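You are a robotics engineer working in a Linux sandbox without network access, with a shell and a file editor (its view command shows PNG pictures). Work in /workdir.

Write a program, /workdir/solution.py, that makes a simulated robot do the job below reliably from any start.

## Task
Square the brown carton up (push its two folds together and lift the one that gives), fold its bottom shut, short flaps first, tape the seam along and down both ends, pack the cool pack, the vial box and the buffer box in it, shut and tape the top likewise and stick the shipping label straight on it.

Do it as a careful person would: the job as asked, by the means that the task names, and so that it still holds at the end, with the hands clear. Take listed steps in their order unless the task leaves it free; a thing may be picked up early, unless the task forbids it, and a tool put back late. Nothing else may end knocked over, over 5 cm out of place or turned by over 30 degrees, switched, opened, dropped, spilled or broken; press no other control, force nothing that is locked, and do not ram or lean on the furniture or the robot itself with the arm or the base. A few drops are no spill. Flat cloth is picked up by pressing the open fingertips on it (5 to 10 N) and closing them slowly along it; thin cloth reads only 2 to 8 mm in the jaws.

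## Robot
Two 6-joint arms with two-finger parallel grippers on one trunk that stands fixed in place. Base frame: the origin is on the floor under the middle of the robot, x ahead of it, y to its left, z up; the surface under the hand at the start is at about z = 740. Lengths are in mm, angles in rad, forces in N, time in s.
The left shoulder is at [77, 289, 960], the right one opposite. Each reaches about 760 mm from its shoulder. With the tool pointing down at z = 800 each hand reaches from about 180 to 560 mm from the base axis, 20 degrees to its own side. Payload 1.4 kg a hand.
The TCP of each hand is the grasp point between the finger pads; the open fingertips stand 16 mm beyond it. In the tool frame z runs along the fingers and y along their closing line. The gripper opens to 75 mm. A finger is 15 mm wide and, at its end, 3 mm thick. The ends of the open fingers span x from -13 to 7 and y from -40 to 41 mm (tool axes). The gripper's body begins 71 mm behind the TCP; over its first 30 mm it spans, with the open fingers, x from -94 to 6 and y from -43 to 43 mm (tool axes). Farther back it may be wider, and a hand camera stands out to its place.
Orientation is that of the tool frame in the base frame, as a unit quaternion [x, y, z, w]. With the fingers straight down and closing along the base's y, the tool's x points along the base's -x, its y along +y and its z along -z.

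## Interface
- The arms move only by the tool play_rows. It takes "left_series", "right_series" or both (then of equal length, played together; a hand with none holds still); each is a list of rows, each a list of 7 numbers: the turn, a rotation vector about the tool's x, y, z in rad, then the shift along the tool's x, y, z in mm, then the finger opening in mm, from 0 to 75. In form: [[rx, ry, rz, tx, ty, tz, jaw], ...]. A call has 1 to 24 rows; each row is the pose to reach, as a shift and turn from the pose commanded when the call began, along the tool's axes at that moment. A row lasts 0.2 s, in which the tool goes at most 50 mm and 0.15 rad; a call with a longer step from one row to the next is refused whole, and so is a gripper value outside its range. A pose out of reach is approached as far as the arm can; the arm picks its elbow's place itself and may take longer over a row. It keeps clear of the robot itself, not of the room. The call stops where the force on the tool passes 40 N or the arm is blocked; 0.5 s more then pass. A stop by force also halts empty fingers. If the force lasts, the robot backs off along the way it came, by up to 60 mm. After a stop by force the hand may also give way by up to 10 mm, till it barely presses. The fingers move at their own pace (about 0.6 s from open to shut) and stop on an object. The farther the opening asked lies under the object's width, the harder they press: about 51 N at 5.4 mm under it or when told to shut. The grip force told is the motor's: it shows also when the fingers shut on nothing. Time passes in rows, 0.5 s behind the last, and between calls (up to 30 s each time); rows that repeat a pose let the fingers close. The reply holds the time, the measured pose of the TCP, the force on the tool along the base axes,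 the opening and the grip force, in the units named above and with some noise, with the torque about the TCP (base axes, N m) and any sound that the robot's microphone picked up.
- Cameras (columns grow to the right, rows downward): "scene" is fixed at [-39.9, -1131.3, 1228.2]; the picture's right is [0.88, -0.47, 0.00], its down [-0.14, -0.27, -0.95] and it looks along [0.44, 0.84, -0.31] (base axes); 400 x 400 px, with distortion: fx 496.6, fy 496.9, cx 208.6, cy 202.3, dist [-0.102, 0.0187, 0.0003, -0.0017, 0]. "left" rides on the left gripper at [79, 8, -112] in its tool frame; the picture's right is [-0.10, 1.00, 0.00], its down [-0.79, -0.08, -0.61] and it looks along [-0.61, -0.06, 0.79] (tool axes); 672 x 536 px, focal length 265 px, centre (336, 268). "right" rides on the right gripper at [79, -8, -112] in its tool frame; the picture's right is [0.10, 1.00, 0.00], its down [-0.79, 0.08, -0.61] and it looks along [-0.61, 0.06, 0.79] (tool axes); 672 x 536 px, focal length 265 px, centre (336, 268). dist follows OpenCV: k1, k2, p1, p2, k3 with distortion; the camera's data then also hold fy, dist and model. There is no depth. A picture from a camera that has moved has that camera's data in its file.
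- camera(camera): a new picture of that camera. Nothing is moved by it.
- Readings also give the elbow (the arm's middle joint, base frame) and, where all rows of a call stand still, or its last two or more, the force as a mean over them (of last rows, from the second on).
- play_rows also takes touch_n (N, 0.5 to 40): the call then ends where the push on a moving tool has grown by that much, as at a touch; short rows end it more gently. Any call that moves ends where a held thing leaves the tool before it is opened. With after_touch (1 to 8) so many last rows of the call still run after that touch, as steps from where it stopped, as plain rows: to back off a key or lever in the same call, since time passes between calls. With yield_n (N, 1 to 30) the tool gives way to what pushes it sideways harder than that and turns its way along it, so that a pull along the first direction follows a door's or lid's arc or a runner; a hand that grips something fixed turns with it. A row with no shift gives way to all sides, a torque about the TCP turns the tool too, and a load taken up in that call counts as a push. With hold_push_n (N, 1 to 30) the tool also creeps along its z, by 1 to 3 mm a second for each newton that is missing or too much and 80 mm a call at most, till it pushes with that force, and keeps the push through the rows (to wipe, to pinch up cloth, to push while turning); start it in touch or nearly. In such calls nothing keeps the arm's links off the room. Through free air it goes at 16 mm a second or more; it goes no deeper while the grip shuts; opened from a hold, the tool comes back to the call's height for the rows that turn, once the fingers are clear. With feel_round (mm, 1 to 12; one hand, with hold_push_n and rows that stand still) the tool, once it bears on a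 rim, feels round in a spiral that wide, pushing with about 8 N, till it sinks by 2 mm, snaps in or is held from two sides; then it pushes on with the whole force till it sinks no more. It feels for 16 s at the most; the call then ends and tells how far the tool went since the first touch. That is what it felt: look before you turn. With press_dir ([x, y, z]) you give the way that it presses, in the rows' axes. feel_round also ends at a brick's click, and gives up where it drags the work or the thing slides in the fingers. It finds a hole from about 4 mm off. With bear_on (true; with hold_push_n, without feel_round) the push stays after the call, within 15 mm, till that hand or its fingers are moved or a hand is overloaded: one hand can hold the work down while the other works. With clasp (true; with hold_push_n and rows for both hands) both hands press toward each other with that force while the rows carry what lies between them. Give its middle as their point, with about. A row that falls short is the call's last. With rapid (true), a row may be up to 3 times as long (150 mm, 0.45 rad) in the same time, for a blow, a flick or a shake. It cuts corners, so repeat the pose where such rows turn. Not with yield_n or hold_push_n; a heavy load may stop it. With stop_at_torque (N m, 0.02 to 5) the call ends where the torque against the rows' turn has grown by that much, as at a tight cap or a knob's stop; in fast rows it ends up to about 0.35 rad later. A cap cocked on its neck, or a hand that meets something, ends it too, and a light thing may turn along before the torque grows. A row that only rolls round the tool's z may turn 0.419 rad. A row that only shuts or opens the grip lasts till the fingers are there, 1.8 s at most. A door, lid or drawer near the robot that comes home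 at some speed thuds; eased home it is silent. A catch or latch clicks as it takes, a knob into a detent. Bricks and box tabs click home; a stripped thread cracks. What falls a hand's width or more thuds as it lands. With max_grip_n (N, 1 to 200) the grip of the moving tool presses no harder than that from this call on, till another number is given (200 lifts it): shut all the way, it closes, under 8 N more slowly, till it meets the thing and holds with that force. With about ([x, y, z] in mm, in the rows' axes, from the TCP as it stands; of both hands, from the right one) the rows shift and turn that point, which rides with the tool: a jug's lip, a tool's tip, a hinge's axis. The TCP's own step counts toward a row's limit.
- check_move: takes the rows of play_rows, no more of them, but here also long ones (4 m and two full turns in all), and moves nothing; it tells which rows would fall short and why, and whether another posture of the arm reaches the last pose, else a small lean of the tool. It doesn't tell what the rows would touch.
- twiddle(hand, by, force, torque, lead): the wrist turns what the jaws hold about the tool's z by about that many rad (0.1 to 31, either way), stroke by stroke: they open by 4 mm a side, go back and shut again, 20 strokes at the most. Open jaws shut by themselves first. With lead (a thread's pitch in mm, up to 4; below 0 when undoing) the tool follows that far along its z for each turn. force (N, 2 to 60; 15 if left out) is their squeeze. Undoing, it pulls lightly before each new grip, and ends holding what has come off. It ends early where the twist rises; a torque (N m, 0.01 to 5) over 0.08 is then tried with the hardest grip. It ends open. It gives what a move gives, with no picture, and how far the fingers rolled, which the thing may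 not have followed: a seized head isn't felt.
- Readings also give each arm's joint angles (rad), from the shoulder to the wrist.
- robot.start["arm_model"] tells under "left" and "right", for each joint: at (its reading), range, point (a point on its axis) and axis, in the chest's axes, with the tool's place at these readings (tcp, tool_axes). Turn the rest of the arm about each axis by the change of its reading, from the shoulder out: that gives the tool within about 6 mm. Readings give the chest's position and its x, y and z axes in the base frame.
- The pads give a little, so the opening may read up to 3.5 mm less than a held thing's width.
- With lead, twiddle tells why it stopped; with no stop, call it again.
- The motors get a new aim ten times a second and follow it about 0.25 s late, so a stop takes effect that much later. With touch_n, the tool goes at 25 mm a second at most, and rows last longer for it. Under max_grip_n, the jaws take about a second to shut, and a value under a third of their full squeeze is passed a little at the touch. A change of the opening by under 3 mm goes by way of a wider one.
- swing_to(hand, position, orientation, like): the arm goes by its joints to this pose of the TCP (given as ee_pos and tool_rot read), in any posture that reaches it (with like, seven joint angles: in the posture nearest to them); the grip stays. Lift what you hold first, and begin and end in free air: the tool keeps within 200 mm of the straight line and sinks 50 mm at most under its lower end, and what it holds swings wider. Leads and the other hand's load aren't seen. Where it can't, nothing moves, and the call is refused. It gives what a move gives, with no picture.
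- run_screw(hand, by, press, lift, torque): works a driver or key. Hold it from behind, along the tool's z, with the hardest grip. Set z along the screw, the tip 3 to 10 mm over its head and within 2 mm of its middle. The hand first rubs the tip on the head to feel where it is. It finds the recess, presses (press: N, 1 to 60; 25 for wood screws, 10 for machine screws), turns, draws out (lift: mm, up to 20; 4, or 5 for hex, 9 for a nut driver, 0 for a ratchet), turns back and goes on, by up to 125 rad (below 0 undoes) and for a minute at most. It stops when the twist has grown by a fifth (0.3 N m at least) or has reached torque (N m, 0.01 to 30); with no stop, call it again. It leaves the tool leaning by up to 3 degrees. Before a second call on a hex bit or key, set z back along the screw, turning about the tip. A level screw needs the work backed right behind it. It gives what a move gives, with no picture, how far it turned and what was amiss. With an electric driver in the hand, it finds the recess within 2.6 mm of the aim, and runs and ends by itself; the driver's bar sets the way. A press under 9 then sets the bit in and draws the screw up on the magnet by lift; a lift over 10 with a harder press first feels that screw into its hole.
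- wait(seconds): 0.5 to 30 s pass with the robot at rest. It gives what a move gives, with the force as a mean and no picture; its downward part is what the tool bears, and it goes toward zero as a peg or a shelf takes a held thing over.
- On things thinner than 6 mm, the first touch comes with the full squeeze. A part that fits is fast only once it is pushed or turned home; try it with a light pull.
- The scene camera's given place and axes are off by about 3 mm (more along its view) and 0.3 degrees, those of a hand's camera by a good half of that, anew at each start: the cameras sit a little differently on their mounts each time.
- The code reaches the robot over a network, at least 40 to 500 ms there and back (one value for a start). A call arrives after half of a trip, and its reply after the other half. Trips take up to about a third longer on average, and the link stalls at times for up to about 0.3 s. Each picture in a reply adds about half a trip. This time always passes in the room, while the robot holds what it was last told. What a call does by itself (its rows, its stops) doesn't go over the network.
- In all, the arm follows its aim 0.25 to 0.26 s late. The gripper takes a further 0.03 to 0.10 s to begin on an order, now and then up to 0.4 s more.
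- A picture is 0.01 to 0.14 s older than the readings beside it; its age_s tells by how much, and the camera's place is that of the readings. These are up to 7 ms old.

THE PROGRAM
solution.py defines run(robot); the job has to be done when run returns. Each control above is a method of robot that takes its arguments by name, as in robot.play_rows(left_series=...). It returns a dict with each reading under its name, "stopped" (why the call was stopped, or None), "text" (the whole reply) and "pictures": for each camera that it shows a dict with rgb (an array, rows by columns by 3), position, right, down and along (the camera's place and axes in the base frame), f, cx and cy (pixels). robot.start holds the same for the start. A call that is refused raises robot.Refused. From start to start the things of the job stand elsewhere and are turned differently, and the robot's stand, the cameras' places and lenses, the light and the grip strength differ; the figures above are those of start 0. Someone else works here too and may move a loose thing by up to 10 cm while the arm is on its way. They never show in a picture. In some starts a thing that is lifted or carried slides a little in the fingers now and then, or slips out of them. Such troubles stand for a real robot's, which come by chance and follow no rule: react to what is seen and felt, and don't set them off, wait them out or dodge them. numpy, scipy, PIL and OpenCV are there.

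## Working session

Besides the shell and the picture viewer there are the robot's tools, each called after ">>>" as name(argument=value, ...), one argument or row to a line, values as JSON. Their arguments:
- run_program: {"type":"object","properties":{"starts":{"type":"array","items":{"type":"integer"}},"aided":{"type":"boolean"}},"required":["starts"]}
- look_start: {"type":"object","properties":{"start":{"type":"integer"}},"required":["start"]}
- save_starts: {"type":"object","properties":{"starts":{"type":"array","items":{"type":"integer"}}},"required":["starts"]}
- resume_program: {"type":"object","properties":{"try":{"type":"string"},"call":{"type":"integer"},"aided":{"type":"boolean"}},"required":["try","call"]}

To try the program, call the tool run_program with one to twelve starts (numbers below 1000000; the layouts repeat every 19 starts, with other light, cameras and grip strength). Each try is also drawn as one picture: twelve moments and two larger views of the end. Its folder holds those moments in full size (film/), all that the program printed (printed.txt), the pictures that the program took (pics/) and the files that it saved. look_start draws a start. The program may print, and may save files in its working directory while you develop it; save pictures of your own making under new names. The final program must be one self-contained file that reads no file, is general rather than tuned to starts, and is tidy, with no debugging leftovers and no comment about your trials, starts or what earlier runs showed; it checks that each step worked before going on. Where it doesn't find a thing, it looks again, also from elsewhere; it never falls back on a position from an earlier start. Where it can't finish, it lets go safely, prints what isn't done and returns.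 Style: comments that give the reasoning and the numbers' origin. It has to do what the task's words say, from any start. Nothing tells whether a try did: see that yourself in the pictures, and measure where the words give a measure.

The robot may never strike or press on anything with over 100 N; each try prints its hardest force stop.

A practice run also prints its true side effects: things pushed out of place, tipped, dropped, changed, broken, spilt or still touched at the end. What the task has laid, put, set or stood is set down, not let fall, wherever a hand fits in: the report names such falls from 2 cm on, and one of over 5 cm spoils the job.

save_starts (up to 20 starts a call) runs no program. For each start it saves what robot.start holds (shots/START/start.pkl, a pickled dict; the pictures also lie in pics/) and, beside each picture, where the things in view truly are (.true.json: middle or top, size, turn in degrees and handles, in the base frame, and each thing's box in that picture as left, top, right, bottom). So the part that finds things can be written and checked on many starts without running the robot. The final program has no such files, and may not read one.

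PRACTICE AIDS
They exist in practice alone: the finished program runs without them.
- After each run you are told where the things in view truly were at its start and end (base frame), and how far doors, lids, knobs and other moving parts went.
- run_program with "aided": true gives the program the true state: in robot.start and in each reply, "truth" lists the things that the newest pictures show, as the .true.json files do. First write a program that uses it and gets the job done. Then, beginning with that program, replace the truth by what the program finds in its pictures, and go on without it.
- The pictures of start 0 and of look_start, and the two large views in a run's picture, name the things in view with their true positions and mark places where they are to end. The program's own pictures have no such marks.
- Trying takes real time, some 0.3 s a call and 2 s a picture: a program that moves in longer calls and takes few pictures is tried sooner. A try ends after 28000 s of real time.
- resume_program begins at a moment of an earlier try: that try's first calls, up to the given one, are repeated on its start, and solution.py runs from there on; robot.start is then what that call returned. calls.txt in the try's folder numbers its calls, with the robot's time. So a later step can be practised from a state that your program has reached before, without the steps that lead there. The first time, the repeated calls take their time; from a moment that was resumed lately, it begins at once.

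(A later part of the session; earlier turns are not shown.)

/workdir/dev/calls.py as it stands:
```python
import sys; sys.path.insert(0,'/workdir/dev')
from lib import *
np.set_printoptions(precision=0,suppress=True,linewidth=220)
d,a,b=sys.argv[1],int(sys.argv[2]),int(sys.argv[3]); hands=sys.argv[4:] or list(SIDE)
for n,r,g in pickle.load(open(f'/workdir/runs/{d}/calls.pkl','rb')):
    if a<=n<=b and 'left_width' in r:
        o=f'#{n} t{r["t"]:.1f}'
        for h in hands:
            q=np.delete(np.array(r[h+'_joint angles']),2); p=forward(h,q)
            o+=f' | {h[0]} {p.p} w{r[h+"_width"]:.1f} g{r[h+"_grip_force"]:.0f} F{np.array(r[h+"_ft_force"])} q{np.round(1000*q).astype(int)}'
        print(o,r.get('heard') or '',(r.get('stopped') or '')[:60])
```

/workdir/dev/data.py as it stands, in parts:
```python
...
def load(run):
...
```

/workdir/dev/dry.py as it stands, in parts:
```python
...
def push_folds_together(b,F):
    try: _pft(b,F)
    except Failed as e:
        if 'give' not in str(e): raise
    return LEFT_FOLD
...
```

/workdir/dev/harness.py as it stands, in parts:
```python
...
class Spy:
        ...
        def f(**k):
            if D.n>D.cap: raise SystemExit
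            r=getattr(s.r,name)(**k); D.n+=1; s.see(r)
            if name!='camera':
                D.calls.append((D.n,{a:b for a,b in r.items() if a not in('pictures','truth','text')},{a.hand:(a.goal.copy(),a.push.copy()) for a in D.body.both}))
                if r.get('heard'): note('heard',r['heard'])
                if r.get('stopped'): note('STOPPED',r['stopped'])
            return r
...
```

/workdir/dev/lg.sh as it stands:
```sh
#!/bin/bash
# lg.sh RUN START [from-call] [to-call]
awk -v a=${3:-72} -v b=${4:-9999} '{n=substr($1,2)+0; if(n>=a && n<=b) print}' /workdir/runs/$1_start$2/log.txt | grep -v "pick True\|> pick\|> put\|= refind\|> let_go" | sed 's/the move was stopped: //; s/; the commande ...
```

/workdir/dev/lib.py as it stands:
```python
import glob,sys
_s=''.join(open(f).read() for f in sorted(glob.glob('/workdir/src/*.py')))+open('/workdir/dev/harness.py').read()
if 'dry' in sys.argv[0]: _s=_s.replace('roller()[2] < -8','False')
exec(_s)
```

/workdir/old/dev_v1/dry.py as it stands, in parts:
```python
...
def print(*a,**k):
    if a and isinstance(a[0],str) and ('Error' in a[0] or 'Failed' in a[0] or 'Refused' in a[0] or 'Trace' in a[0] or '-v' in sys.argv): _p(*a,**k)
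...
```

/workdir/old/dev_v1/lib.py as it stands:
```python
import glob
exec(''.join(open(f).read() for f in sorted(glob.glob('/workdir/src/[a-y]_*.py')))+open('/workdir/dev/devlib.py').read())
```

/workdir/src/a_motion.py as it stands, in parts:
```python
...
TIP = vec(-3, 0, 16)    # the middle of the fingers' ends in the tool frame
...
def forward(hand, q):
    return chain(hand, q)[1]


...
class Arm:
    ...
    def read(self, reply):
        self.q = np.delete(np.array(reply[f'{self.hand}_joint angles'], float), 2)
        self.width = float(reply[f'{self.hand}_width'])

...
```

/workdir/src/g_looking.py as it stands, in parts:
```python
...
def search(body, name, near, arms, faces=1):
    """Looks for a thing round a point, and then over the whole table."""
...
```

```bash
cd /workdir && W=260 dev/lg.sh 076 14 0 9999 | head -70
```

```text
#0 t0 STEP survey
#69 t128 places [368. 20. 740.] [283. -65. 740.]@0
#69 t128 carton [447.3 120.5] 1.4° s0.96 | err [2.3 0.5] -0.6°
#69 t128 tape gun [ 444.5 -411.9] -2.6° s0.98 | err [-1.5 2.1] -0.6°
#69 t128 label [ 491.8 -215.7] -21.5° s0.97 | err [-1.2 0.3] -0.5°
#69 t128 cool pack [387.4 321.8] 166.2° s0.79 | err [1.4 0.8] 0.2°
#69 t128 vial box [269.3 299.9] 81.1° s0.68 | err [2.3 3.9] 0.1°
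#69 t128 buffer box [548.6 336.4] 96.6° s0.97 | err [4.6 1.4] -0.4°
#69 t128 STEP square_up
#76 t165 confirm vial box s0.81 [-0.2 1.2] s0.81 [-0.2 1.2] || err [3.8 7.4] 0.1°
#89 t188 > drag [341. 70. 740.]@1
#92 t192 confirm carton s1.00 [ 0.4 -0. ] s1.00 [ 0.4 -0. ] || err [2.3 0.5] -0.6°
#103 t216 > drag [283. -65. 740.]@0
#106 t220 confirm carton s1.00 [ 0.1 -0.3] s1.00 [ 0.1 -0.3] || err [2.7 1.9] -0.7°
#118 t245 > drag [283. -65. 740.]@0
#121 t249 confirm carton s0.99 [ 0.5 -0.4] s0.98 [ 0.5 -0.4] || err [1.7 1.8] -0.1°
#136 t276 confirm tape gun s0.95 [-0.1 0.1] s0.95 [-0.2 0. ] || err [-1.4 3.1] -0.1°
#156 t310 confirm cool pack s0.83 [ 0.2 -1. ] s0.83 [ 0.2 -1. ] || err [2.6 3. ] 0.2°
#167 t329 > review 
#180 t353 > push_folds_together [283. 15. 740.]@2
#183 t358 confirm carton s1.00 [-0.3 0.7] s1.00 [-0.3 0.7] || err [1.1 2. ] -0.1°
#197 t381 = push_folds_together 110.3341329320789
#197 t381 > raise_walls [283. 15. 740.]@2 1 110.3341329320789 15
#215 t427 = measure (from 208) lying [288. -54.2] 1.7° s0.99 sk -86.6 fl [ 0. 13. 29. -0.] | err [0.5 4.8 1.5] -0.1° walls 2.4 b 0,0,1,0 t 0,0,0,0
#215 t427 > bend_again 
#218 t433 confirm carton s0.77 [-0.1 -6.2] s0.77 [-0.1 -6.3] || err [0.5 4.8 1.5] -0.1° w
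#224 t442 > raise_walls [286. 21. 741.]@2 1.0 113.03053239435874 0.4389739602193714
#242 t487 = measure (from 235) lying [289.9 -48.9] 5.2° s0.99 sk -86.8 fl [ 0. 13. 19. 1.] | err [0.4 4.6 2.8] -0.3° walls 2.0 b 0,0,1,0 t 0,0,0,0
#242 t487 > bend_again 
#245 t494 confirm carton s0.73 [ 0.3 -5.9] s0.75 [ 0.2 -5.9] || err [0.4 4.6 2.8] -0.3° w
#253 t505 FAILED out of reach play:433 < press:470 < set_stop:1711 < bend_again:1792 < square_up:2665
#266 t528 = measure (from 260) lying [290.1 -46.7] 5.1° s0.99 sk -86.7 fl [ 9. 14. 15. -1.] | err [0.6 6.8 3.2] -0.4° walls 2.0 b 0,0,1,0 t 0,0,0,0
#266 t528 > bend_again 
#269 t534 confirm carton s0.76 [ 0.4 -7.2] s0.76 [ 0.4 -7.4] || err [0.6 6.8 3.2] -0.4° w
#275 t543 > raise_walls [283. 28. 741.]@5 1.0 112.960409192907 0.3371733694633008
#293 t588 = measure (from 286) lying [284.3 -46.8] 7.1° s0.99 sk -86.9 fl [10. 14. 19. 1.] | err [0.3 5.2 3.1] -0.2° walls 2.1 b 0,0,0,0 t 0,0,0,0
#293 t588 > bend_again 
#296 t595 confirm carton s0.73 [ 1.7 -6.4] s0.78 [ 2.4 -5.3] || err [0.3 5.2 3.1] -0.2° w
#299 t599 FAILED out of reach play:433 < move:437 < bend_again:1790 < square_up:2665
#312 t623 = measure (from 306) lying [284.3 -47. ] 7.1° s0.98 sk -87.1 fl [10. 12. 20. 4.] | err [0.3 5. 2.9] -0.2° walls 2.1 b 0,0,0,0 t 0,0,0,0
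#312 t623 > bend_again 
#315 t630 confirm carton s0.72 [ 1.6 -6.3] s0.74 [ 2.4 -5.6] || err [0.3 5. 2.9] -0.2° w
#318 t634 FAILED out of reach play:433 < move:437 < bend_again:1790 < square_up:2665
#325 t647 STEP return_gun
#335 t661 confirm tape gun s0.95 [0.2 0. ] s0.95 [0.2 0.1] || err [-3.4 1.4] 0.5°
#351 t688 end real 901 cpu 74 rss 307
```

```bash
cd /workdir && cat src/i_carton.py
```

```text
# ------------------------------------------------------------- squaring up

def drag(body, goal):
    """Slides the flat carton's middle toward a goal under a fingertip of each hand, turning it
    by 50 degrees at most."""
    start = body.things['carton'].middle
    end = start.toward(goal, min(1, rad(50) / (start.gap(goal)[1] + 1e-9)))
    across = start.R.T @ rz(-wrap(end.yaw - start.yaw) / 2) @ Y * 105
    count = int(max(start.gap(end) / vec(10, 0.05))) + 2
    ways = {}
    for arm in body.both:
        places = [start.toward(end, t) @ (across * arm.side) + 8 * Z for t in np.linspace(0, 1, count)]
        farthest = max(places, key=lambda place: np.linalg.norm(place - arm_base(arm.hand)))
        turn = arm.eased(Pose(farthest + 40 * Z, leaning(12 * arm.side, 5)), 0.25).R
        ways[arm] = [pointing(Pose(), place, turn) for place in places]
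    slide(body, 'carton', ways, 5, 2.5, 0)
    body.things['carton'] = Flat(end @ Pose((0, SHORT, 0)))


# Squaring is told for the carton's frame F and the angle (degrees) of its end walls to the
# table. One hand is a stop at the lower fold; the other raises the opposite fold toward it.
# `side` is the stop's side.
FINGER_EDGE = vec(-28, 0, -2)   # a point on the fingers' slanted back edges
WALL_PEAK = 142                 # the walls go no farther than 135 degrees, and spring back from there to about 90


def stop_pose(F, side, lean=45.0, shift=(0, 0, 0)):
    return pointing(F, (vec(3, 116, -1) + shift) * (1, side, 1), leaning(side * lean))


def poke_pose(F, place):
    return pointing(F, place, leaning(6, 8))


def fold_place(angle, stop=LEFT_FOLD):
    """Where the upper fold is, with the lower one at y = stop."""
    return vec(3, stop - 2 * LONG - 2 * SHORT * np.cos(rad(angle)), BOARD + 2 * SHORT * np.sin(rad(angle)))


def fold_force(angle):
    """What turns the creases, aimed ever more downward so that the carton needs no stop at last."""
    return vec(0, np.interp(angle, (25, 35, 50, 70, 90, 105, 120, 150), (13, 11, 8, 6, 4, 2.5, 1.5, 0)),
               -np.interp(angle, (10, 25, 50, 70, 90, 105, 120, 150), (2, 3, 4, 5, 7, 9, 9, 7)))


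def raise_pose(F, side, angle, off=0.0, stop=LEFT_FOLD):
    place = (fold_place(angle, stop) + (-3, -3 - off, 2)) * (1, side, 1)
    return pointing(F, place, outward(-side, np.interp(angle, (30, 105, 150), (20, -8, -12))), FINGER_EDGE)


def set_stop(body, F, side):
    """Presses the stopping hand's fingertips on the table beside the fold; returns where the fold will lie."""
    arm = body.left if side > 0 else body.right
    body.move({arm: [stop_pose(F, side)]}, 4)
    body.press({arm: (TIP, [(stop_pose(F, side), -force * Z) for force in (0, 6, 12)])})
    return side * (F.inv() @ arm.pose @ TIP)[1] - 5


def against_stop(body, F, side, point, rows, leans=45.0):
    """Plays rows (pose, force in F) of the pushing hand while the stop takes up the push."""
    stop, pusher = body.both[::int(side)]
    body.press({pusher: (point, [(pose, F.R @ force) for pose, force in rows]),
                stop: (TIP, [(stop_pose(F, side, lean), F.R @ (0, -0.7 * force[1], -12))
                             for (_, force), lean in zip(rows, np.broadcast_to(leans, len(rows)))])})


def push_folds_together(body, F):
    """Squeezes the flat carton between its folds and lifts the right one till it gives.
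    Returns where the left fold lies."""
    left, right = body.both
    travel(body, {left: stop_pose(F, 1, shift=(0, 4, 60)), right: poke_pose(F, (3, -280, 60))}, 0)
    confirm(body, 'carton', left, right)
    body.move({left: [stop_pose(F, 1, shift=(0, 4, 13))], right: [poke_pose(F, (3, -280, 12))]}, 15)
    body.settle(left, right)
    body.move({right: [poke_pose(F, (3, -272, 1))]}, 4)
    stop = set_stop(body, F, 1)

    def squeeze(lifts, forces):
        """The right fold, lifted by so many degrees about the left one, is pushed toward that."""
        spans = [rx(-rad(lift)) @ (0, -376, 0) for lift in lifts]
        against_stop(body, F, 1, TIP, [(poke_pose(F, span + (3, stop, 1)), -unit(span) * force)
                                       for span, force in zip(spans, forces)])
        return np.linalg.norm(left.pose @ TIP - right.pose @ TIP)

    squeeze([0] * 4, (0, 3, 6, 9))
    squeeze(np.linspace(0, 8, 8), [10] * 8)
    span = squeeze([8] * 3, (13, 16, 16))
    for force in range(19, 35, 3):
        last, span = span, squeeze(8 + vec(1.5, 3, 1.5, 0, -1.5, 0), [force] * 6)
        if span < last - 4:
            break
    else:
        raise Failed('the folds do not give')
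    # A first bend that stays, so that the fingers' back edges get hold of the fold.
    stop = (F.inv() @ left.pose @ TIP)[1] - 5
    for angles, shares in ((np.linspace(25, 46, 7), np.ones(7)), (np.linspace(43, 12, 8), np.linspace(0.6, 0, 8))):
        against_stop(body, F, 1, TIP, [(poke_pose(F, fold_place(angle, stop) + (0, -6, -4)), fold_force(angle) * share)
                                       for angle, share in zip(angles, shares)])
    body.move({right: [poke_pose(F, fold_place(12, stop) + (0, -25, 10))]})
    return stop


def raise_walls(body, F, side, stop, start):
    """Pushes the upper fold from its present angle far beyond square, holds it there while the
    creases take a set, and lets it spring back."""
    still, pusher = body.both[::int(side)]

    def rows(angles, shares=1.0):
        return [(raise_pose(F, side, angle, 0, stop), fold_force(angle) * (1, side, 1) * share)
                for angle, share in zip(angles, np.broadcast_to(shares, len(angles)))]

    body.move({pusher: [raise_pose(F, side, start, 22, stop) + 15 * Z]}, jaws={pusher: 50})
    body.move({pusher: [raise_pose(F, side, start, off, stop) for off in (22, 6)]}, 8)
    against_stop(body, F, side, FINGER_EDGE, rows([start] * 4, (0.2, 0.4, 0.6, 0.7)))
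    angles = np.linspace(start + 2, 108, int((108 - start) / 3) + 1)
    against_stop(body, F, side, FINGER_EDGE, rows(angles), np.interp(angles, (70, 100), (45, 50)))
    # From here on the wall leans over the stop, so that has to go.
    body.move({still: [stop_pose(F, side, lean, shift) for lean, shift in
                       ((50, (0, 25, 8)), (50, (0, 80, 50)), (30, (0, 130, 140)))]}, 20)
    back = np.linspace(WALL_PEAK, 84, 18)
    for part, seconds in ((rows(np.linspace(110, WALL_PEAK, 14)), 5), (rows(back, np.interp(back, (95, WALL_PEAK), (0, 0.7))), 0.5)):
        body.press({pusher: (FINGER_EDGE, [(pose, F.R @ force) for pose, force in part])})
        body.wait(seconds)
    body.move({pusher: [pusher.meant + F.R @ (0, -side * out, up) for out, up in ((20, 20), (60, 70))]})


def bend_again(body, box):
    """Pushes the lying carton's walls over against the way that they lean."""
    side = -np.sign(box.x[4])
    F, start = box.frame @ Pose((0, -SHORT * np.sin(box.x[4]), 0)), 87 - deg(abs(box.x[4]))
    still, pusher = body.both[::int(side)]
    travel(body, {still: stop_pose(F, side, shift=(0, 20, 50)), pusher: raise_pose(F, side, start, 30) + 40 * Z}, 0)
    confirm(body, 'carton', still, pusher)
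    body.move({still: [stop_pose(F, side, shift=(0, 6, 13))]}, 15)
    body.settle(still, pusher)
    raise_walls(body, F, side, set_stop(body, F, side), start)


# --------------------------------------------------------- tipping and turning

NEXT_STANCE = {'lying': 'stilts', 'stilts': 'lying shut', 'lying shut': 'upright'}
# Where the end walls are clasped, from their middles, so that the hands' roots stay off the table.
CLASP_SHIFT = {'lying': vec(0, 0, 22), 'stilts': vec(-20, 0, 0), 'lying shut': vec(-18, 0, 22)}


def clasp_pose(arm, box, goal, share, gap=0.0, lift=0.0, swing=-56.0):
    """Both open fingertips on an end wall, a share of the way from box to goal. The wrist leans
    32 degrees off the wall's normal: at first toward `swing` degrees ahead of the vertical."""
    angle = share * np.pi / 2 * (goal.stance != box.stance)
    between = box.frame.toward(goal.frame, share)
    height = (box.middle.p[2] - TABLE) * np.cos(angle) + (goal.middle.p[2] - TABLE) * np.sin(angle) + lift
    wrist = ry(angle + rad(swing)) @ (0, arm.side * np.cos(rad(32)), np.sin(rad(32)))
    place = ry(angle) @ CLASP_SHIFT[box.stance] + (0, arm.side * (LONG + BOARD + gap), height)
    return pointing(between, place, axes(-wrist, -arm.side * Y), vec(-9, 0, 16))


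def clasp_swing(arm, box, goal):
    """The joints' least room and the swing that gives the most: a quarter turn takes nearly the
    whole range of the wrist's pitch."""
    def room(swing):
        return min(arm.room(clasp_pose(arm, box, goal, *stage, swing))
                   for stage in ((0, 22, 0), (0, 0, 0), (0, 0, 22), (0.5, 0, 22), (1, 0, 22), (1, 22, 0)))
    return max((room(swing), swing) for swing in (range(-66, -43, 2) if goal.stance != box.stance else range(-40, 21, 5)))


def clasp(body, goal):
    """Lifts the carton between both hands and sets it down as the goal: in the same stance, or
    turned a quarter with its near side up."""
    box = body.things['carton']
    swings = {arm: clasp_swing(arm, box, goal)[1] for arm in body.both}

    def at(arm, share, gap, lift=0):
        return clasp_pose(arm, box, goal, share, gap, lift, swings[arm])

    def squeeze(rows):
        body.press({arm: (TIP, [(at(arm, share, gap, lift), box.frame.toward(goal.frame, share).R @ (0, -arm.side * force, 0))
                                for share, gap, lift, force in rows]) for arm in body.both})

    travel(body, {arm: at(arm, 0, 30, 90) for arm in body.both}, OPEN)
    confirm(body, 'carton', *body.both)
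    body.move({arm: [at(arm, 0, 22), at(arm, 0, 12)] for arm in body.both}, 22)
    body.settle(*body.both)
    squeeze([(0, gap, 0, force) for gap, force in ((6, 0), (2, 0), (0, 2), (0, 4), (0, 6), (0, 7), (0, 7))])
    body.things['carton'] = goal
    squeeze([(0, 0, lift, 7) for lift in (8, 16, 22)] + [(share, 0, 22, 7) for share in np.linspace(0.04, 1, 21)])
    squeeze([(1, 0, lift, 7) for lift in (15, 9, 4, 0, -3, -3)]
            + [(1, gap, 0, force) for gap, force in ((0, 4), (0, 1), (5, 0), (15, 0), (22, 0))])
    body.move({arm: [Pose(at(arm, 1, 45, 60).p, at(arm, 0.75, 45).R)] for arm in body.both})


def steer_pose(arm, lid, point, normal, off=0.0, up=0.0):
    """The shut fingers reaching 24 mm below a wall's upper edge and touching that at a point of
    the lid; the right hand takes the opposite point."""
    normal = lid.R @ normal * arm.side
    point = lid @ (point * arm.side) + normal * off + up * Z
    turn = arm.eased(Pose(point, leaning(25 * arm.side)), 0.25).R
    ends, roots = np.stack([finger_corners(0, side).reshape(2, 4, 3) for side in (-1, 1)], axis=1).reshape(2, 8, 3) @ turn.T
    level = ends[:, 2].min() + 24
    rim = ends + (roots - ends) * ((level - ends[:, 2]) / (roots - ends)[:, 2])[:, None]
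    place = point - rim.mean(axis=0)
    return Pose(place - normal * ((place + np.vstack([ends, rim]) - point) @ normal).min(), turn)


def steer(body, place, turn, point, normal):
    """Turns the carton and slides it to a place, squeezed with 4.5 N between two fingertips."""
    box = body.things['carton']
    end = box.moved(Pose(place, rz(box.frame.yaw + turn)))

    def squeeze(rows):
        lids = [box.lid.toward(end.lid, t) for t, _, _ in rows]
        body.press({arm: (TIP, [(steer_pose(arm, lid, point, normal, off), -force * arm.side * unit(lid.R @ (unit(point) + normal)))
                                for lid, (_, off, force) in zip(lids, rows)]) for arm in body.both})

    travel(body, {arm: steer_pose(arm, box.lid, point, normal, 25, 60) for arm in body.both}, 0)
    confirm(body, 'carton', *body.both)
    body.move({arm: [steer_pose(arm, box.lid, point, normal, *way) for way in ((18, 30), (15, 0))] for arm in body.both}, 15)
    body.settle(*body.both, within=2, tries=2)
    count = int(max(box.frame.gap(end.frame) / vec(8, 0.075))) + 6
    body.things['carton'] = end
    squeeze([(0, off, force) for off, force in ((8, 0), (3, 0), (0, 1), (0, 3), (0, 4.5))]
            + [(t, 0, 4.5) for t in np.r_[np.linspace(0, 1, count), 1, 1]])
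    squeeze([(1, off, force) for off, force in ((0, 2), (2, 0), (8, 0), (15, 0))])
    body.move({arm: [steer_pose(arm, end.lid, point, normal, 25, 60)] for arm in body.both}, 20)


LONG_WALLS, END_WALLS = (vec(SHORT + BOARD, 38, 0), X), (vec(-25, LONG + BOARD, 0), Y)


# ------------------------------------------------------------------- folding

def hinge_frame(box):
    return box.middle + SHORT_HINGE * Z


def fold_short_flaps(body, peak):
    """Bends both short flaps in to a peak angle (degrees), with the fingertips 52 mm from the
    creases. Held there for 20 s, they keep about 0.6 of that angle; without the wait only half."""
    B, point = hinge_frame(body.things['carton']), vec(4, 0, 15)

    def at(arm, angle, off=0.0):
        place = rx(arm.side * rad(angle)) @ (0, arm.side * (BOARD + off), 52) + (0, arm.side * LONG, 0)
        return pointing(B, place, outward(arm.side, np.interp(angle, (100, 150), (32, 22))), point)

    def bend(angles, share):
        body.press({arm: (point, [(at(arm, angle), B.R @ rx(arm.side * rad(min(angle, 110))) @ (-arm.side * Y)
                                   * share * np.interp(angle, (0, 45), (0.5, 3))) for angle in angles]) for arm in body.both})

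    clear = {arm: arm.eased(at(arm, 0, 35) + 20 * Z) for arm in body.both}
    travel(body, clear, 30)
    confirm(body, 'carton', *body.both)
    body.move({arm: [at(arm, 0, 15)] for arm in body.both}, 15)
    body.settle(*body.both)
    bend(np.linspace(0, 70, 16), 1)
    bend(np.linspace(70, peak, int((peak - 70) / 5) + 2), 1)
    body.wait(20)
    bend(np.linspace(peak, peak / 2, 12), 0)
    body.things['carton'].x[5:7] = rad(0.6 * peak)
    body.move({arm: [pose] for arm, pose in clear.items()})


def bar_axes(azimuth, slope, roll):
    """The shut fingers' slanted back edge as a bar that points this way (degrees)."""
    return rz(rad(azimuth)) @ ry(rad(slope)) @ rx(rad(roll)) @ ry(-rad(45)) @ axes(-Z, X)


# The points of the fingers that bear on the long flaps' edges, and on the short flaps.
FLAP_POINT, BAR_POINT = {'left': vec(-37, 0, -11), 'right': vec(6, 10, -16)}, vec(-50, 0, -24)


def flap_pose(arm, B, angle, off=0.0):
    """The left hand on the near long flap's edge, or the right one on the far flap's. At last
    the left one's fingers lie across the seam."""
    if arm.hand == 'left':
        along, turn = 68, bar_axes(np.interp(angle, (65, 88), (-128, -135)), np.interp(angle, (45, 72, 88), (17, 12, 4)),
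                                   np.interp(angle, (50, 80), (35, 28)))
    else:
        along, turn = -10, ry(-rad(np.interp(angle, (45, 72), (39, 43)))) @ rx(rad(40)) @ axes(-Z, -Y)
    edge = ry(-rad(angle)) @ (2, 0, FLAP) + (SHORT + 0.3 * off, along, LONG_HINGE - SHORT_HINGE + off)
    return pointing(B, edge * (-arm.side, 1, 1), turn, FLAP_POINT[arm.hand])


def flap_force(arm, B, angle):
    """Mostly downward, so that the table's friction holds the carton."""
    right = arm.hand == 'right'
    return B.R @ (arm.side * np.interp(angle, (0, 12, 30, 50, 75), (2, 4.5 + right, 3 + right, 2, 0)), 0,
                  -np.interp(angle, (0, 30, 50, 75, 90), (8, 8, 6, 6, 5 if right else 16)) - right)


def bar_pose(B, up, along=0.0):
    """The right hand's fingers lying along the seam, over both short flaps."""
    return pointing(B, (2, 8 + along, up), rz(rad(22)) @ rx(rad(45)) @ axes(-Z, Y), BAR_POINT)


def fold_long_flaps(body, hold_short):
    """Shuts both long flaps and leaves the left hand lying on them. With hold_short the right hand
    first keeps the short flaps down till the near long flap is over them."""
    B, (left, right) = hinge_frame(body.things['carton']), body.both
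    extra = {arm: np.zeros(3) for arm in body.both}

    def touch(*arms):
        body.press({arm: (FLAP_POINT[arm.hand], [(flap_pose(arm, B, 0, off), flap_force(arm, B, 0) * share * (share, 1, 1))
                                                 for off, share in ((8, 0), (3, 0.1), (0, 0.4), (0, 0.7), (0, 1))]) for arm in arms})

    def bend(angles, *arms):
        body.follow({arm: (FLAP_POINT[arm.hand], [(flap_pose(arm, B, angle), flap_force(arm, B, angle)) for angle in angles])
                     for arm in arms}, extra)

    def beside(arm):
        return arm.eased(flap_pose(arm, B, 0, 30) + (0, 100 * arm.side, 15))

    def above(arm):
        return [arm.eased(flap_pose(arm, B, 0, 28)), flap_pose(arm, B, 0, 14)]

    if hold_short:
        travel(body, {left: beside(left), right: right.eased(bar_pose(B, 85, -170))}, 0)
        confirm(body, 'carton', left, right)
        body.move({left: above(left), right: [right.eased(bar_pose(B, 75, -30)), bar_pose(B, 45)]}, 20)
        body.settle(left, right)
        body.press({right: (BAR_POINT, [(bar_pose(B, up), -np.interp(up, (-18, 25), (9, 0)) * Z) for up in np.linspace(40, -18, 10)])})
        touch(left)
        bend(np.linspace(2, 44, 13), left)
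        body.move({right: [bar_pose(B, 0), bar_pose(B, 12, -5), bar_pose(B, 16, -110),
                           right.eased(bar_pose(B, 30, -190)), right.eased(bar_pose(B, 85, -200))]}, 15)
        travel(body, {right: beside(right)})
        body.move({right: above(right)}, 20)
        body.settle(right)
        touch(right)
        bend(np.linspace(2, 44, 10), right)
    else:
        travel(body, {arm: beside(arm) for arm in body.both}, 0)
        confirm(body, 'carton', left, right)
        body.move({arm: above(arm) for arm in body.both}, 20)
        body.settle(left, right)
        touch(left, right)
        bend(np.r_[np.linspace(2, 20, 6), np.linspace(24, 44, 6)], left, right)
    bend(np.linspace(48, 76, 9), left, right)
    angles = np.r_[np.linspace(78, 90, 6), 90, 90]
    body.press({left: (FLAP_POINT['left'], [(flap_pose(left, B, angle), flap_force(left, B, angle)) for angle in angles]),
                right: (FLAP_POINT['right'], [(flap_pose(right, B, min(angle, 82)), -4 * Z) for angle in angles])})
    body.press({right: (TIP, [(flap_pose(right, B, 82, off), -force * Z) for off, force in ((0, 2), (5, 0), (15, 0), (30, 0))])})
    body.things['carton'].x[5:] = SHUT
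    body.move({right: [right.eased(right.meant + (0, -160, 40))]})
    box, _ = measure(body, body.things['carton'])
    if box.x[7:].min() < rad(55):
        raise Failed('a long flap has slipped from under the hand')
```

```bash
cd /workdir && python3 dev/calls.py 076_start14 183 208 | cut -c1-230; grep -h "push_folds_together\|measure (from" runs/076_start*/log.txt runs/075_start*/log.txt | grep -A2 "> push_folds" | grep -v "^--" | cut -c1-170
```

```text
#184 t360.2 | l [281. 145. 762.] w0.1 g38 F[1. 0. 1.] q[ 134  585 2381   99  794  250] | r [ 288. -268.  767.] w0.0 g38 F[ 1. -1.  2.] q[ 187  316 2419  325 1660   91]  
#185 t361.4 | l [280. 144. 763.] w0.1 g38 F[ 1. -0. -3.] q[ 136  581 2381  105  791  250] | r [ 290. -266.  765.] w0.0 g38 F[-1. -1.  0.] q[ 192  325 2414  316 1660   86]  
#186 t362.5 | l [280. 144. 763.] w0.1 g38 F[ 0.  0. -2.] q[ 136  581 2381  105  791  250] | r [ 289. -266.  769.] w0.0 g39 F[ 3. -1. -2.] q[ 192  309 2417  330 1658   87]  
#187 t363.6 | l [280. 144. 763.] w0.1 g38 F[-0.  1. -4.] q[ 136  581 2381  105  791  250] | r [ 289. -267.  767.] w0.0 g39 F[-1. -0.  3.] q[ 190  314 2419  323 1660   91]  
#188 t365.2 | l [280. 144. 763.] w0.1 g38 F[ 1.  1. -3.] q[ 136  581 2381  105  791  250] | r [ 288. -259.  756.] w0.0 g38 F[-1. -2.  2.] q[ 218  360 2421  279 1660  120]  
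#189 t366.8 | l [279. 141. 750.] w0.1 g38 F[-2.  1.  3.] q[ 148  635 2377   49  792  267] | r [ 288. -259.  756.] w0.0 g38 F[-1. -0.  2.] q[ 218  360 2421  279 1660  120]  
#190 t368.1 | l [280. 142. 749.] w0.1 g38 F[-1.  5. 16.] q[ 148  634 2377   49  803  265] | r [ 288. -259.  756.] w0.0 g39 F[-0. -0.  2.] q[ 218  360 2421  279 1660  120]  
#191 t369.6 | l [279. 141. 750.] w0.1 g37 F[-2.  8. 14.] q[ 147  637 2377   49  792  265] | r [ 287. -244.  757.] w0.0 g38 F[-1. -7. -0.] q[ 262  363 2409  290 1639  157]  
#192 t372.0 | l [279. 141. 750.] w0.1 g38 F[-2. 10. 14.] q[ 147  637 2377   49  792  265] | r [ 287. -239.  808.] w0.0 g39 F[-1. -8. -2.] q[ 281  192 2347  520 1639  168]  
#193 t373.4 | l [279. 140. 751.] w0.1 g38 F[-2. 13. 14.] q[ 148  637 2375   49  787  265] | r [ 284. -238.  809.] w0.0 g38 F[ -0. -11.   0.] q[ 284  190 2344  536 1634  169]  
#194 t375.3 | l [278. 139. 750.] w0.1 g38 F[-3. 13. 13.] q[ 154  639 2374   49  785  264] | r [ 287. -235.  807.] w0.0 g38 F[  1. -13.  -4.] q[ 290  199 2342  522 1628  168]  
#195 t377.5 | l [280. 140. 750.] w0.1 g37 F[-1.  7. 14.] q[ 152  639 2374   44  792  269] | r [ 290. -225.  863.] w0.0 g38 F[  2. -13.  -1.] q[ 391  112 2187  796 1752  272]  
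#196 t379.9 | l [280. 140. 749.] w0.1 g37 F[-3.  2. 15.] q[ 150  641 2374   44  794  269] | r [ 289. -249.  786.] w0.0 g39 F[1. 1. 3.] q[ 258  262 2379  422 1667  152]  
#197 t380.8 | l [280. 140. 749.] w0.1 g38 F[-3.  4. 15.] q[ 150  641 2374   44  794  269] | r [ 289. -267.  800.] w0.0 g39 F[ 1.  2. -2.] q[ 192  201 2382  469 1663   87]  
#198 t384.6 | l [280. 140. 749.] w0.1 g37 F[-2.  3. 14.] q[ 150  641 2374   44  792  269] | r [ 295. -287.  787.] w49.8 g0 F[-3.  2.  1.] q[  -35   201  2443   557  1192 -1710]  
#199 t386.1 | l [280. 140. 749.] w0.1 g38 F[-2.  1. 15.] q[ 150  641 2374   44  792  269] | r [ 295. -272.  774.] w49.8 g0 F[ 3. -2. -0.] q[   26   243  2471   459  1185 -1646]  
#200 t387.7 | l [280. 140. 749.] w0.1 g38 F[-1.  9. 13.] q[ 150  641 2374   42  789  271] | r [ 293. -243.  776.] w49.8 g0 F[ 1. -2.  1.] q[   73   243  2473   447  1080 -1621]  
#201 t391.7 | l [280. 140. 749.] w0.1 g38 F[-3.  5. 14.] q[ 150  641 2374   42  791  272] | r [ 291. -181.  864.] w49.8 g0 F[-4. -1. -1.] q[  469    66  2211   815  1314 -1223]  
#202 t395.7 | l [281. 140. 748.] w0.1 g38 F[-2.  2. 12.] q[ 112  688 2377   -3  700  244] | r [285. -80. 872.] w49.8 g0 F[-4. -6. -1.] q[ 881  482 1688 1117 1585 -796]  
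#203 t398.9 | l [272. 259. 897.] w0.1 g38 F[-1. -0. -2.] q[-178  154 2129 1044 1042 -166] | r [286. -79. 872.] w49.8 g0 F[-3. -3. -1.] q[ 881  482 1688 1115 1585 -796]  
#204 t402.4 | l [273. 259. 897.] w0.1 g38 F[-1.  0. -2.] q[-178  154 2128 1044 1042 -168] | r [285. -17. 827.] w49.8 g0 F[ 0. -1.  1.] q[ 997  796 1384 1173 1616 -670]  
#205 t408.1 | l [273. 259. 897.] w0.1 g38 F[-0. -0. -2.] q[-178  152 2128 1044 1042 -166] | r [284. -16. 827.] w49.8 g0 F[-2. -3.  0.] q[ 998  798 1382 1175 1616 -670]  
#206 t412.5 | l [273. 260. 898.] w0.1 g38 F[ 0. -0. -2.] q[-178  152 2126 1044 1042 -166] | r [ 291. -145.  893.] w49.8 g0 F[ 3.  4. -0.] q[ 698  201 1955 1021 1531 -977]  
#207 t413.8 | l [273. 260. 898.] w0.1 g38 F[-0.  0. -1.] q[-178  152 2126 1044 1042 -166] | r [ 291. -145.  893.] w49.8 g0 F[3. 3. 1.] q[ 698  201 1955 1021 1531 -977]  
#208 t415.3 | l [273. 260. 898.] w0.1 g38 F[ 0. -0. -2.] q[-178  152 2126 1044 1042 -166] | r [ 292. -204.  960.] w49.8 g0 F[ 1.  1. -1.] q[  527    17  1887  1276  1534 -1147]  
#186 t403  > push_folds_together  [381. -14. 740.]@2
#204 t437  = push_folds_together 110.64248291376164
#219 t482  = measure (from 215) lying [381.9   7. ] 1.9° s0.96 sk 1.1 fl [-1. -1. -0. -0.] | err [-0.1  4.  -1.1] -0.2° walls 91.0 b 0,0,0,0 t 0,0,0,0
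#155 t333  > push_folds_together  [381. -25. 740.]@4
#171 t364  = push_folds_together 111.35913740641793
#185 t405  = measure (from 182) lying [380.1   0.7] 4.8° s0.96 sk 1.2 fl [-1. -1.  0. -0.] | err [ 0.6 -4.8 -0.9] 0.4° walls 91.2 b 0,0,0,0 t 0,0,0,0
#180 t353  > push_folds_together  [283.  15. 740.]@2
#197 t381  = push_folds_together 110.3341329320789
#215 t427  = measure (from 208) lying [288.  -54.2] 1.7° s0.99 sk -86.6 fl [ 0. 13. 29. -0.] | err [0.5 4.8 1.5] -0.1° walls 2.4 b 0,0,1,0 t 0,0,0,0
#176 t362  > push_folds_together  [377. -15. 740.]@1
#194 t394  = push_folds_together 111.45530504045901
#208 t435  = measure (from 205) lying [377.6   1.6] 4.8° s0.89 sk 1.0 fl [ 1. -0.  0. -1.] | err [ 0.1  0.1 -0.9] -0.5° walls 91.0 b 1,0,0,0 t 0,0,0,0
#235 t416  > push_folds_together  [374.  -3. 740.]@0
#253 t443  = push_folds_together 110.12302419916996
#267 t481  = measure (from 264) lying [374.3  13.9] 0.5° s0.99 sk 0.8 fl [-0. -1.  0. -0.] | err [-0.7  1.9 -1. ] -0.1° walls 90.8 b 0,0,0,0 t 0,0,0,0
#150 t345  > push_folds_together  [350.   1. 740.]@1
#168 t381  = push_folds_together 111.55624428862556
#182 t424  = measure (from 179) lying [351.1  25.6] 1.7° s0.94 sk 1.3 fl [-1. -1.  0. -0.] | err [-1.4 -4.4 -0.8] 0.4° walls 91.2 b 0,0,0,0 t 0,0,0,0
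#220 t388  > push_folds_together  [367.  -9. 740.]@-6
#236 t412  = push_folds_together 109.85828227883906
#251 t453  = measure (from 247) lying [370.4  10.4] -5.9° s0.95 sk 0.8 fl [-0. -1.  0. -0.] | err [-1.6  2.9 -0.8] 0.2° walls 90.8 b 0,0,0,0 t 0,0,0,0
#155 t282  > push_folds_together  [385. -10. 740.]@2
#173 t310  = push_folds_together 109.41136190641745
#188 t350  = measure (from 184) lying [384.9  12.4] 2.3° s0.96 sk 0.7 fl [-1. -1.  0. -0.] | err [-0.1 -4.1 -0.8] -0.2° walls 90.7 b 0,0,0,0 t 0,0,0,0
#135 t305  > push_folds_together  [382.  -0. 740.]@2
#153 t339  = push_folds_together 110.9027901027073
#167 t380  = measure (from 164) lying [381.5  22. ] 2.9° s0.97 sk 1.3 fl [-1. -1.  0. -1.] | err [ 0.5  2.5 -1. ] -0.1° walls 91.2 b 0,0,0,0 t 0,0,0,0
#134 t304  > push_folds_together  [386. -17. 740.]@2
#152 t338  = push_folds_together 111.77536235940663
#166 t379  = measure (from 163) lying [385.8   3.1] 2.4° s0.95 sk 1.2 fl [ -1.  -2. -11.  -1.] | err [ 0.3  4.1 -0.7] -0.4° walls 91.1 b 0,0,0,0 t 0,0,0,0
#202 t413  > push_folds_together  [377. -21. 740.]@-0
#219 t444  = push_folds_together 112.13074040420318
#233 t484  = measure (from 230) lying [377.6  -0.1] 0.6° s0.96 sk 1.1 fl [-1. -1. -7. -0.] | err [-0.4 -0.6 -0.7] -0.5° walls 91.0 b 0,0,0,0 t 0,0,0,0
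#204 t421  > push_folds_together  [387. -12. 740.]@1
#222 t451  = push_folds_together 110.17066524163765
#236 t490  = measure (from 233) lying [387.2   5.7] 1.1° s0.96 sk 0.9 fl [-1. -1.  0. -0.] | err [-1.3  1.2 -0.9] -0.2° walls 90.7 b 0,0,0,0 t 0,0,0,0
#143 t285  > push_folds_together  [388. -13. 740.]@1
#161 t314  = push_folds_together 109.80036269115011
#175 t353  = measure (from 172) lying [389.7   6.6] 1.5° s0.91 sk 0.8 fl [ -0.  -1. -10.  -1.] | err [ 1.2  3.1 -0.6] -0.3° walls 90.9 b 0,0,0,0 t 0,0,0,0
#133 t263  > push_folds_together  [389. -13. 740.]@0
#151 t291  = push_folds_together 108.53143014034353
#165 t329  = measure (from 162) lying [390.    2.8] 1.2° s0.97 sk 1.0 fl [-1. -1.  0. -1.] | err [-0.  -3.2 -0.8] 0.1° walls 90.9 b 0,0,0,0 t 0,0,0,0
#133 t287  > push_folds_together  [381.  -0. 740.]@0
#151 t321  = push_folds_together 109.48591023912358
#165 t360  = measure (from 162) lying [383.6  21. ] 0.9° s0.96 sk 0.9 fl [-1. -0. -7. -1.] | err [-2.4  2.  -0.7] -0.1° walls 90.9 b 0,0,0,0 t 0,0,0,0
#187 t365  > push_folds_together  [353.  -3. 740.]@-0
#205 t395  = push_folds_together 109.84875802175888
#220 t437  = measure (from 216) lying [355.2  14.5] 0.8° s0.93 sk 0.9 fl [-0. -0. -8. -1.] | err [-0.3 -2.  -0.7] 0.0° walls 90.9 b 0,0,0,0 t 0,0,0,0
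```

```bash
cd /workdir && cat > tmp/t16.py <<'E'
import sys,glob,re; sys.path.insert(0,'/workdir/dev')
from lib import *
np.set_printoptions(precision=0,suppress=True,linewidth=220)
for d in sorted(glob.glob('/workdir/runs/07[456]_*')):
    try: L=open(d+'/log.txt').read()
    except: continue
    m=re.search(r'#(\d+) .*> push_folds_together.*\n(?:.*\n)*?#(\d+) .*= push_folds_together',L)
    if not m: continue
    a,b=int(m[1]),int(m[2]); o=[]
    for n,r,g in pickle.load(open(d+'/calls.pkl','rb')):
        if a+10<=n<=b-1 and 'left_width' in r:
            P=[forward(h,np.delete(np.array(r[h+'_joint angles']),2))@TIP for h in('left','right')]
            o.append('%.1f(%d,z%d)'%(np.linalg.norm(P[0]-P[1]),-r['right_ft_force'][1],P[1][2]-740))
    print(d[-11:],*o)
E
python3 tmp/t16.py; sed -n 1,483p src/a_motion.py | grep -n "LIMIT\|RANGE\|def " | head -80
```

```text
074_start11 393.3(1,z0) 374.6(8,z0) 373.2(8,z48) 370.7(11,z50) 369.9(14,z50) 364.1(14,z49) 348.5(6,z102) 379.5(0,z28)
/074_start3 387.7(1,z1) 368.3(8,z1) 367.9(7,z54) 364.8(12,z55) 362.9(15,z52) 356.0(15,z55) 342.0(4,z106) 376.9(-1,z32)
/074_start6 390.6(0,z1) 369.2(6,z0) 368.2(8,z53) 365.5(11,z55) 364.9(14,z52) 357.2(14,z53) 342.5(4,z105) 377.5(-1,z31)
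/074_start7 385.6(0,z2) 363.5(6,z2) 362.0(6,z53) 359.1(12,z54) 357.2(15,z51) 350.8(14,z53) 335.5(9,z105) 372.7(0,z31)
075_start10 388.5(1,z1) 369.2(6,z1) 367.8(9,z52) 364.4(12,z55) 363.4(15,z51) 356.5(15,z54) 340.5(5,z105) 374.0(0,z30)
075_start12 389.2(0,z0) 369.7(6,z0) 368.8(6,z49) 366.1(12,z52) 359.3(11,z51) 342.2(6,z103) 375.5(-1,z27)
075_start13 386.0(1,z4) 365.1(7,z3) 364.5(7,z54) 360.6(12,z56) 359.7(14,z53) 351.7(14,z57) 336.6(5,z107) 373.0(0,z35)
075_start16 389.5(1,z0) 368.3(8,z0) 368.7(5,z51) 365.5(13,z53) 364.3(14,z50) 355.9(15,z54) 342.6(6,z104) 377.2(0,z29)
/075_start3 386.3(1,z0) 368.9(7,z0) 367.3(7,z51) 363.9(12,z52) 363.7(13,z49) 356.0(14,z52) 342.5(6,z103) 376.2(-1,z30)
/075_start7 382.1(1,z2) 363.9(8,z3) 362.6(7,z53) 359.7(12,z54) 357.6(14,z53) 350.9(12,z54) 334.6(6,z106) 372.1(0,z31)
/075_start9 387.4(2,z0) 366.4(7,z0) 365.4(7,z51) 362.9(10,z53) 361.0(14,z51) 354.3(14,z52) 338.7(5,z103) 373.5(-1,z29)
/076_start0 389.2(0,z2) 369.3(7,z2) 367.6(6,z54) 364.6(12,z56) 363.7(13,z53) 355.7(14,z55) 339.6(6,z106) 376.9(-1,z32)
/076_start1 369.6(7,z50) 366.4(13,z51) 365.4(15,z50) 358.5(16,z52) 344.4(6,z102) 375.0(-1,z28)
076_start14 391.3(0,z0) 374.4(6,z1) 373.1(7,z52) 371.3(11,z53) 366.4(12,z51) 372.3(13,z107) 381.1(-1,z30)
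076_start17 388.3(0,z1) 365.7(6,z0) 364.0(7,z51) 360.5(12,z52) 358.8(12,z50) 352.0(15,z53) 338.6(6,z104) 373.9(-1,z30)
076_start18 390.6(0,z3) 373.7(7,z2) 371.5(6,z52) 368.0(11,z54) 367.6(13,z52) 359.6(15,z56) 342.0(8,z106) 377.8(0,z32)
/076_start2 393.1(2,z0) 372.8(8,z0) 371.9(7,z52) 369.2(12,z53) 368.5(11,z52) 360.8(15,z55) 346.1(7,z104) 382.6(0,z31)
/076_start4 368.6(6,z53) 365.7(12,z55) 364.8(13,z51) 357.3(13,z55) 340.1(6,z105) 379.0(0,z28)
/076_start5 384.2(0,z0) 364.8(7,z0) 363.4(7,z50) 360.4(12,z53) 359.5(13,z49) 351.3(15,z54) 336.3(6,z104) 371.7(-1,z28)
/076_start8 387.8(0,z1) 368.2(7,z2) 367.1(7,z50) 364.9(12,z51) 363.5(14,z49) 356.3(15,z52) 341.6(6,z104) 376.1(0,z30)
28:def vec(*values):
32:def unit(v):
37:def cross(a, b):
43:def rx(a):
48:def ry(a):
53:def rz(a):
58:def rot(v):
62:def rotvec(R):
66:def wrap(a, period=2 * np.pi):
76:    def __init__(self, p=(0, 0, 0), R=np.eye(3)):
79:    def __matmul__(self, other):
84:    def __add__(self, shift):
87:    def __sub__(self, shift):
90:    def inv(self):
93:    def turned(self, turn, about):
97:    def toward(self, other, t):
100:    def gap(self, other):
104:    def yaw(self):
108:def axes(z, x):
119:def pointing(frame, place, turn, point=TIP):
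124:def leaning(left=0.0, back=0.0):
129:def outward(side, lean):
142:def arm_base(hand):
146:def chain(hand, q):
158:def forward(hand, q):
162:def inverse(hand, pose):
181:def joint_room(q):
188:def joint_lines(hand, q):
197:def load_torque(hand, q, point, force):
203:def gravity_torque(hand, q):
213:def camera_mount(hand):
228:    def __init__(self, hand):
231:    def foot(self):
234:    def slack(self, weight, lean):
238:    def tool(self, q, lean, weight):
241:    def mount(self):
257:    def __init__(self, hand, reply):
272:    def hold(self, thing=None, frame=None):
277:    def read(self, reply):
281:    def burden(self, q):
287:    def weight(self, q):
290:    def tool(self, q, lean=0.0):
293:    def joints(self, pose):
298:    def reach(self, pose):
305:    def pose(self):
309:    def meant(self):
313:    def busy(self):
316:    def room(self, pose):
321:    def eased(self, pose, room=0.08):
330:    def carrying(self, frame):
334:    def effort(self, q, force, at):
338:    def line(self, poses, step=30.0, turn=0.11):
352:    def __init__(self, robot):
359:    def take(self, reply):
366:    def anchor(self, *arms):
379:    def play(self, paths, jaws=None, pushes=None, **options):
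385:        def per_row(values, dims):
435:    def move(self, ways, step=30.0, jaws=None):
439:    def fingers(self, arm, jaw, rows=3, **options):
442:    def wait(self, seconds):
445:    def settle(self, *arms, within=1.2, tries=3):
466:    def press(self, plans, jaws=None):
473:    def follow(self, plans, extra):
```

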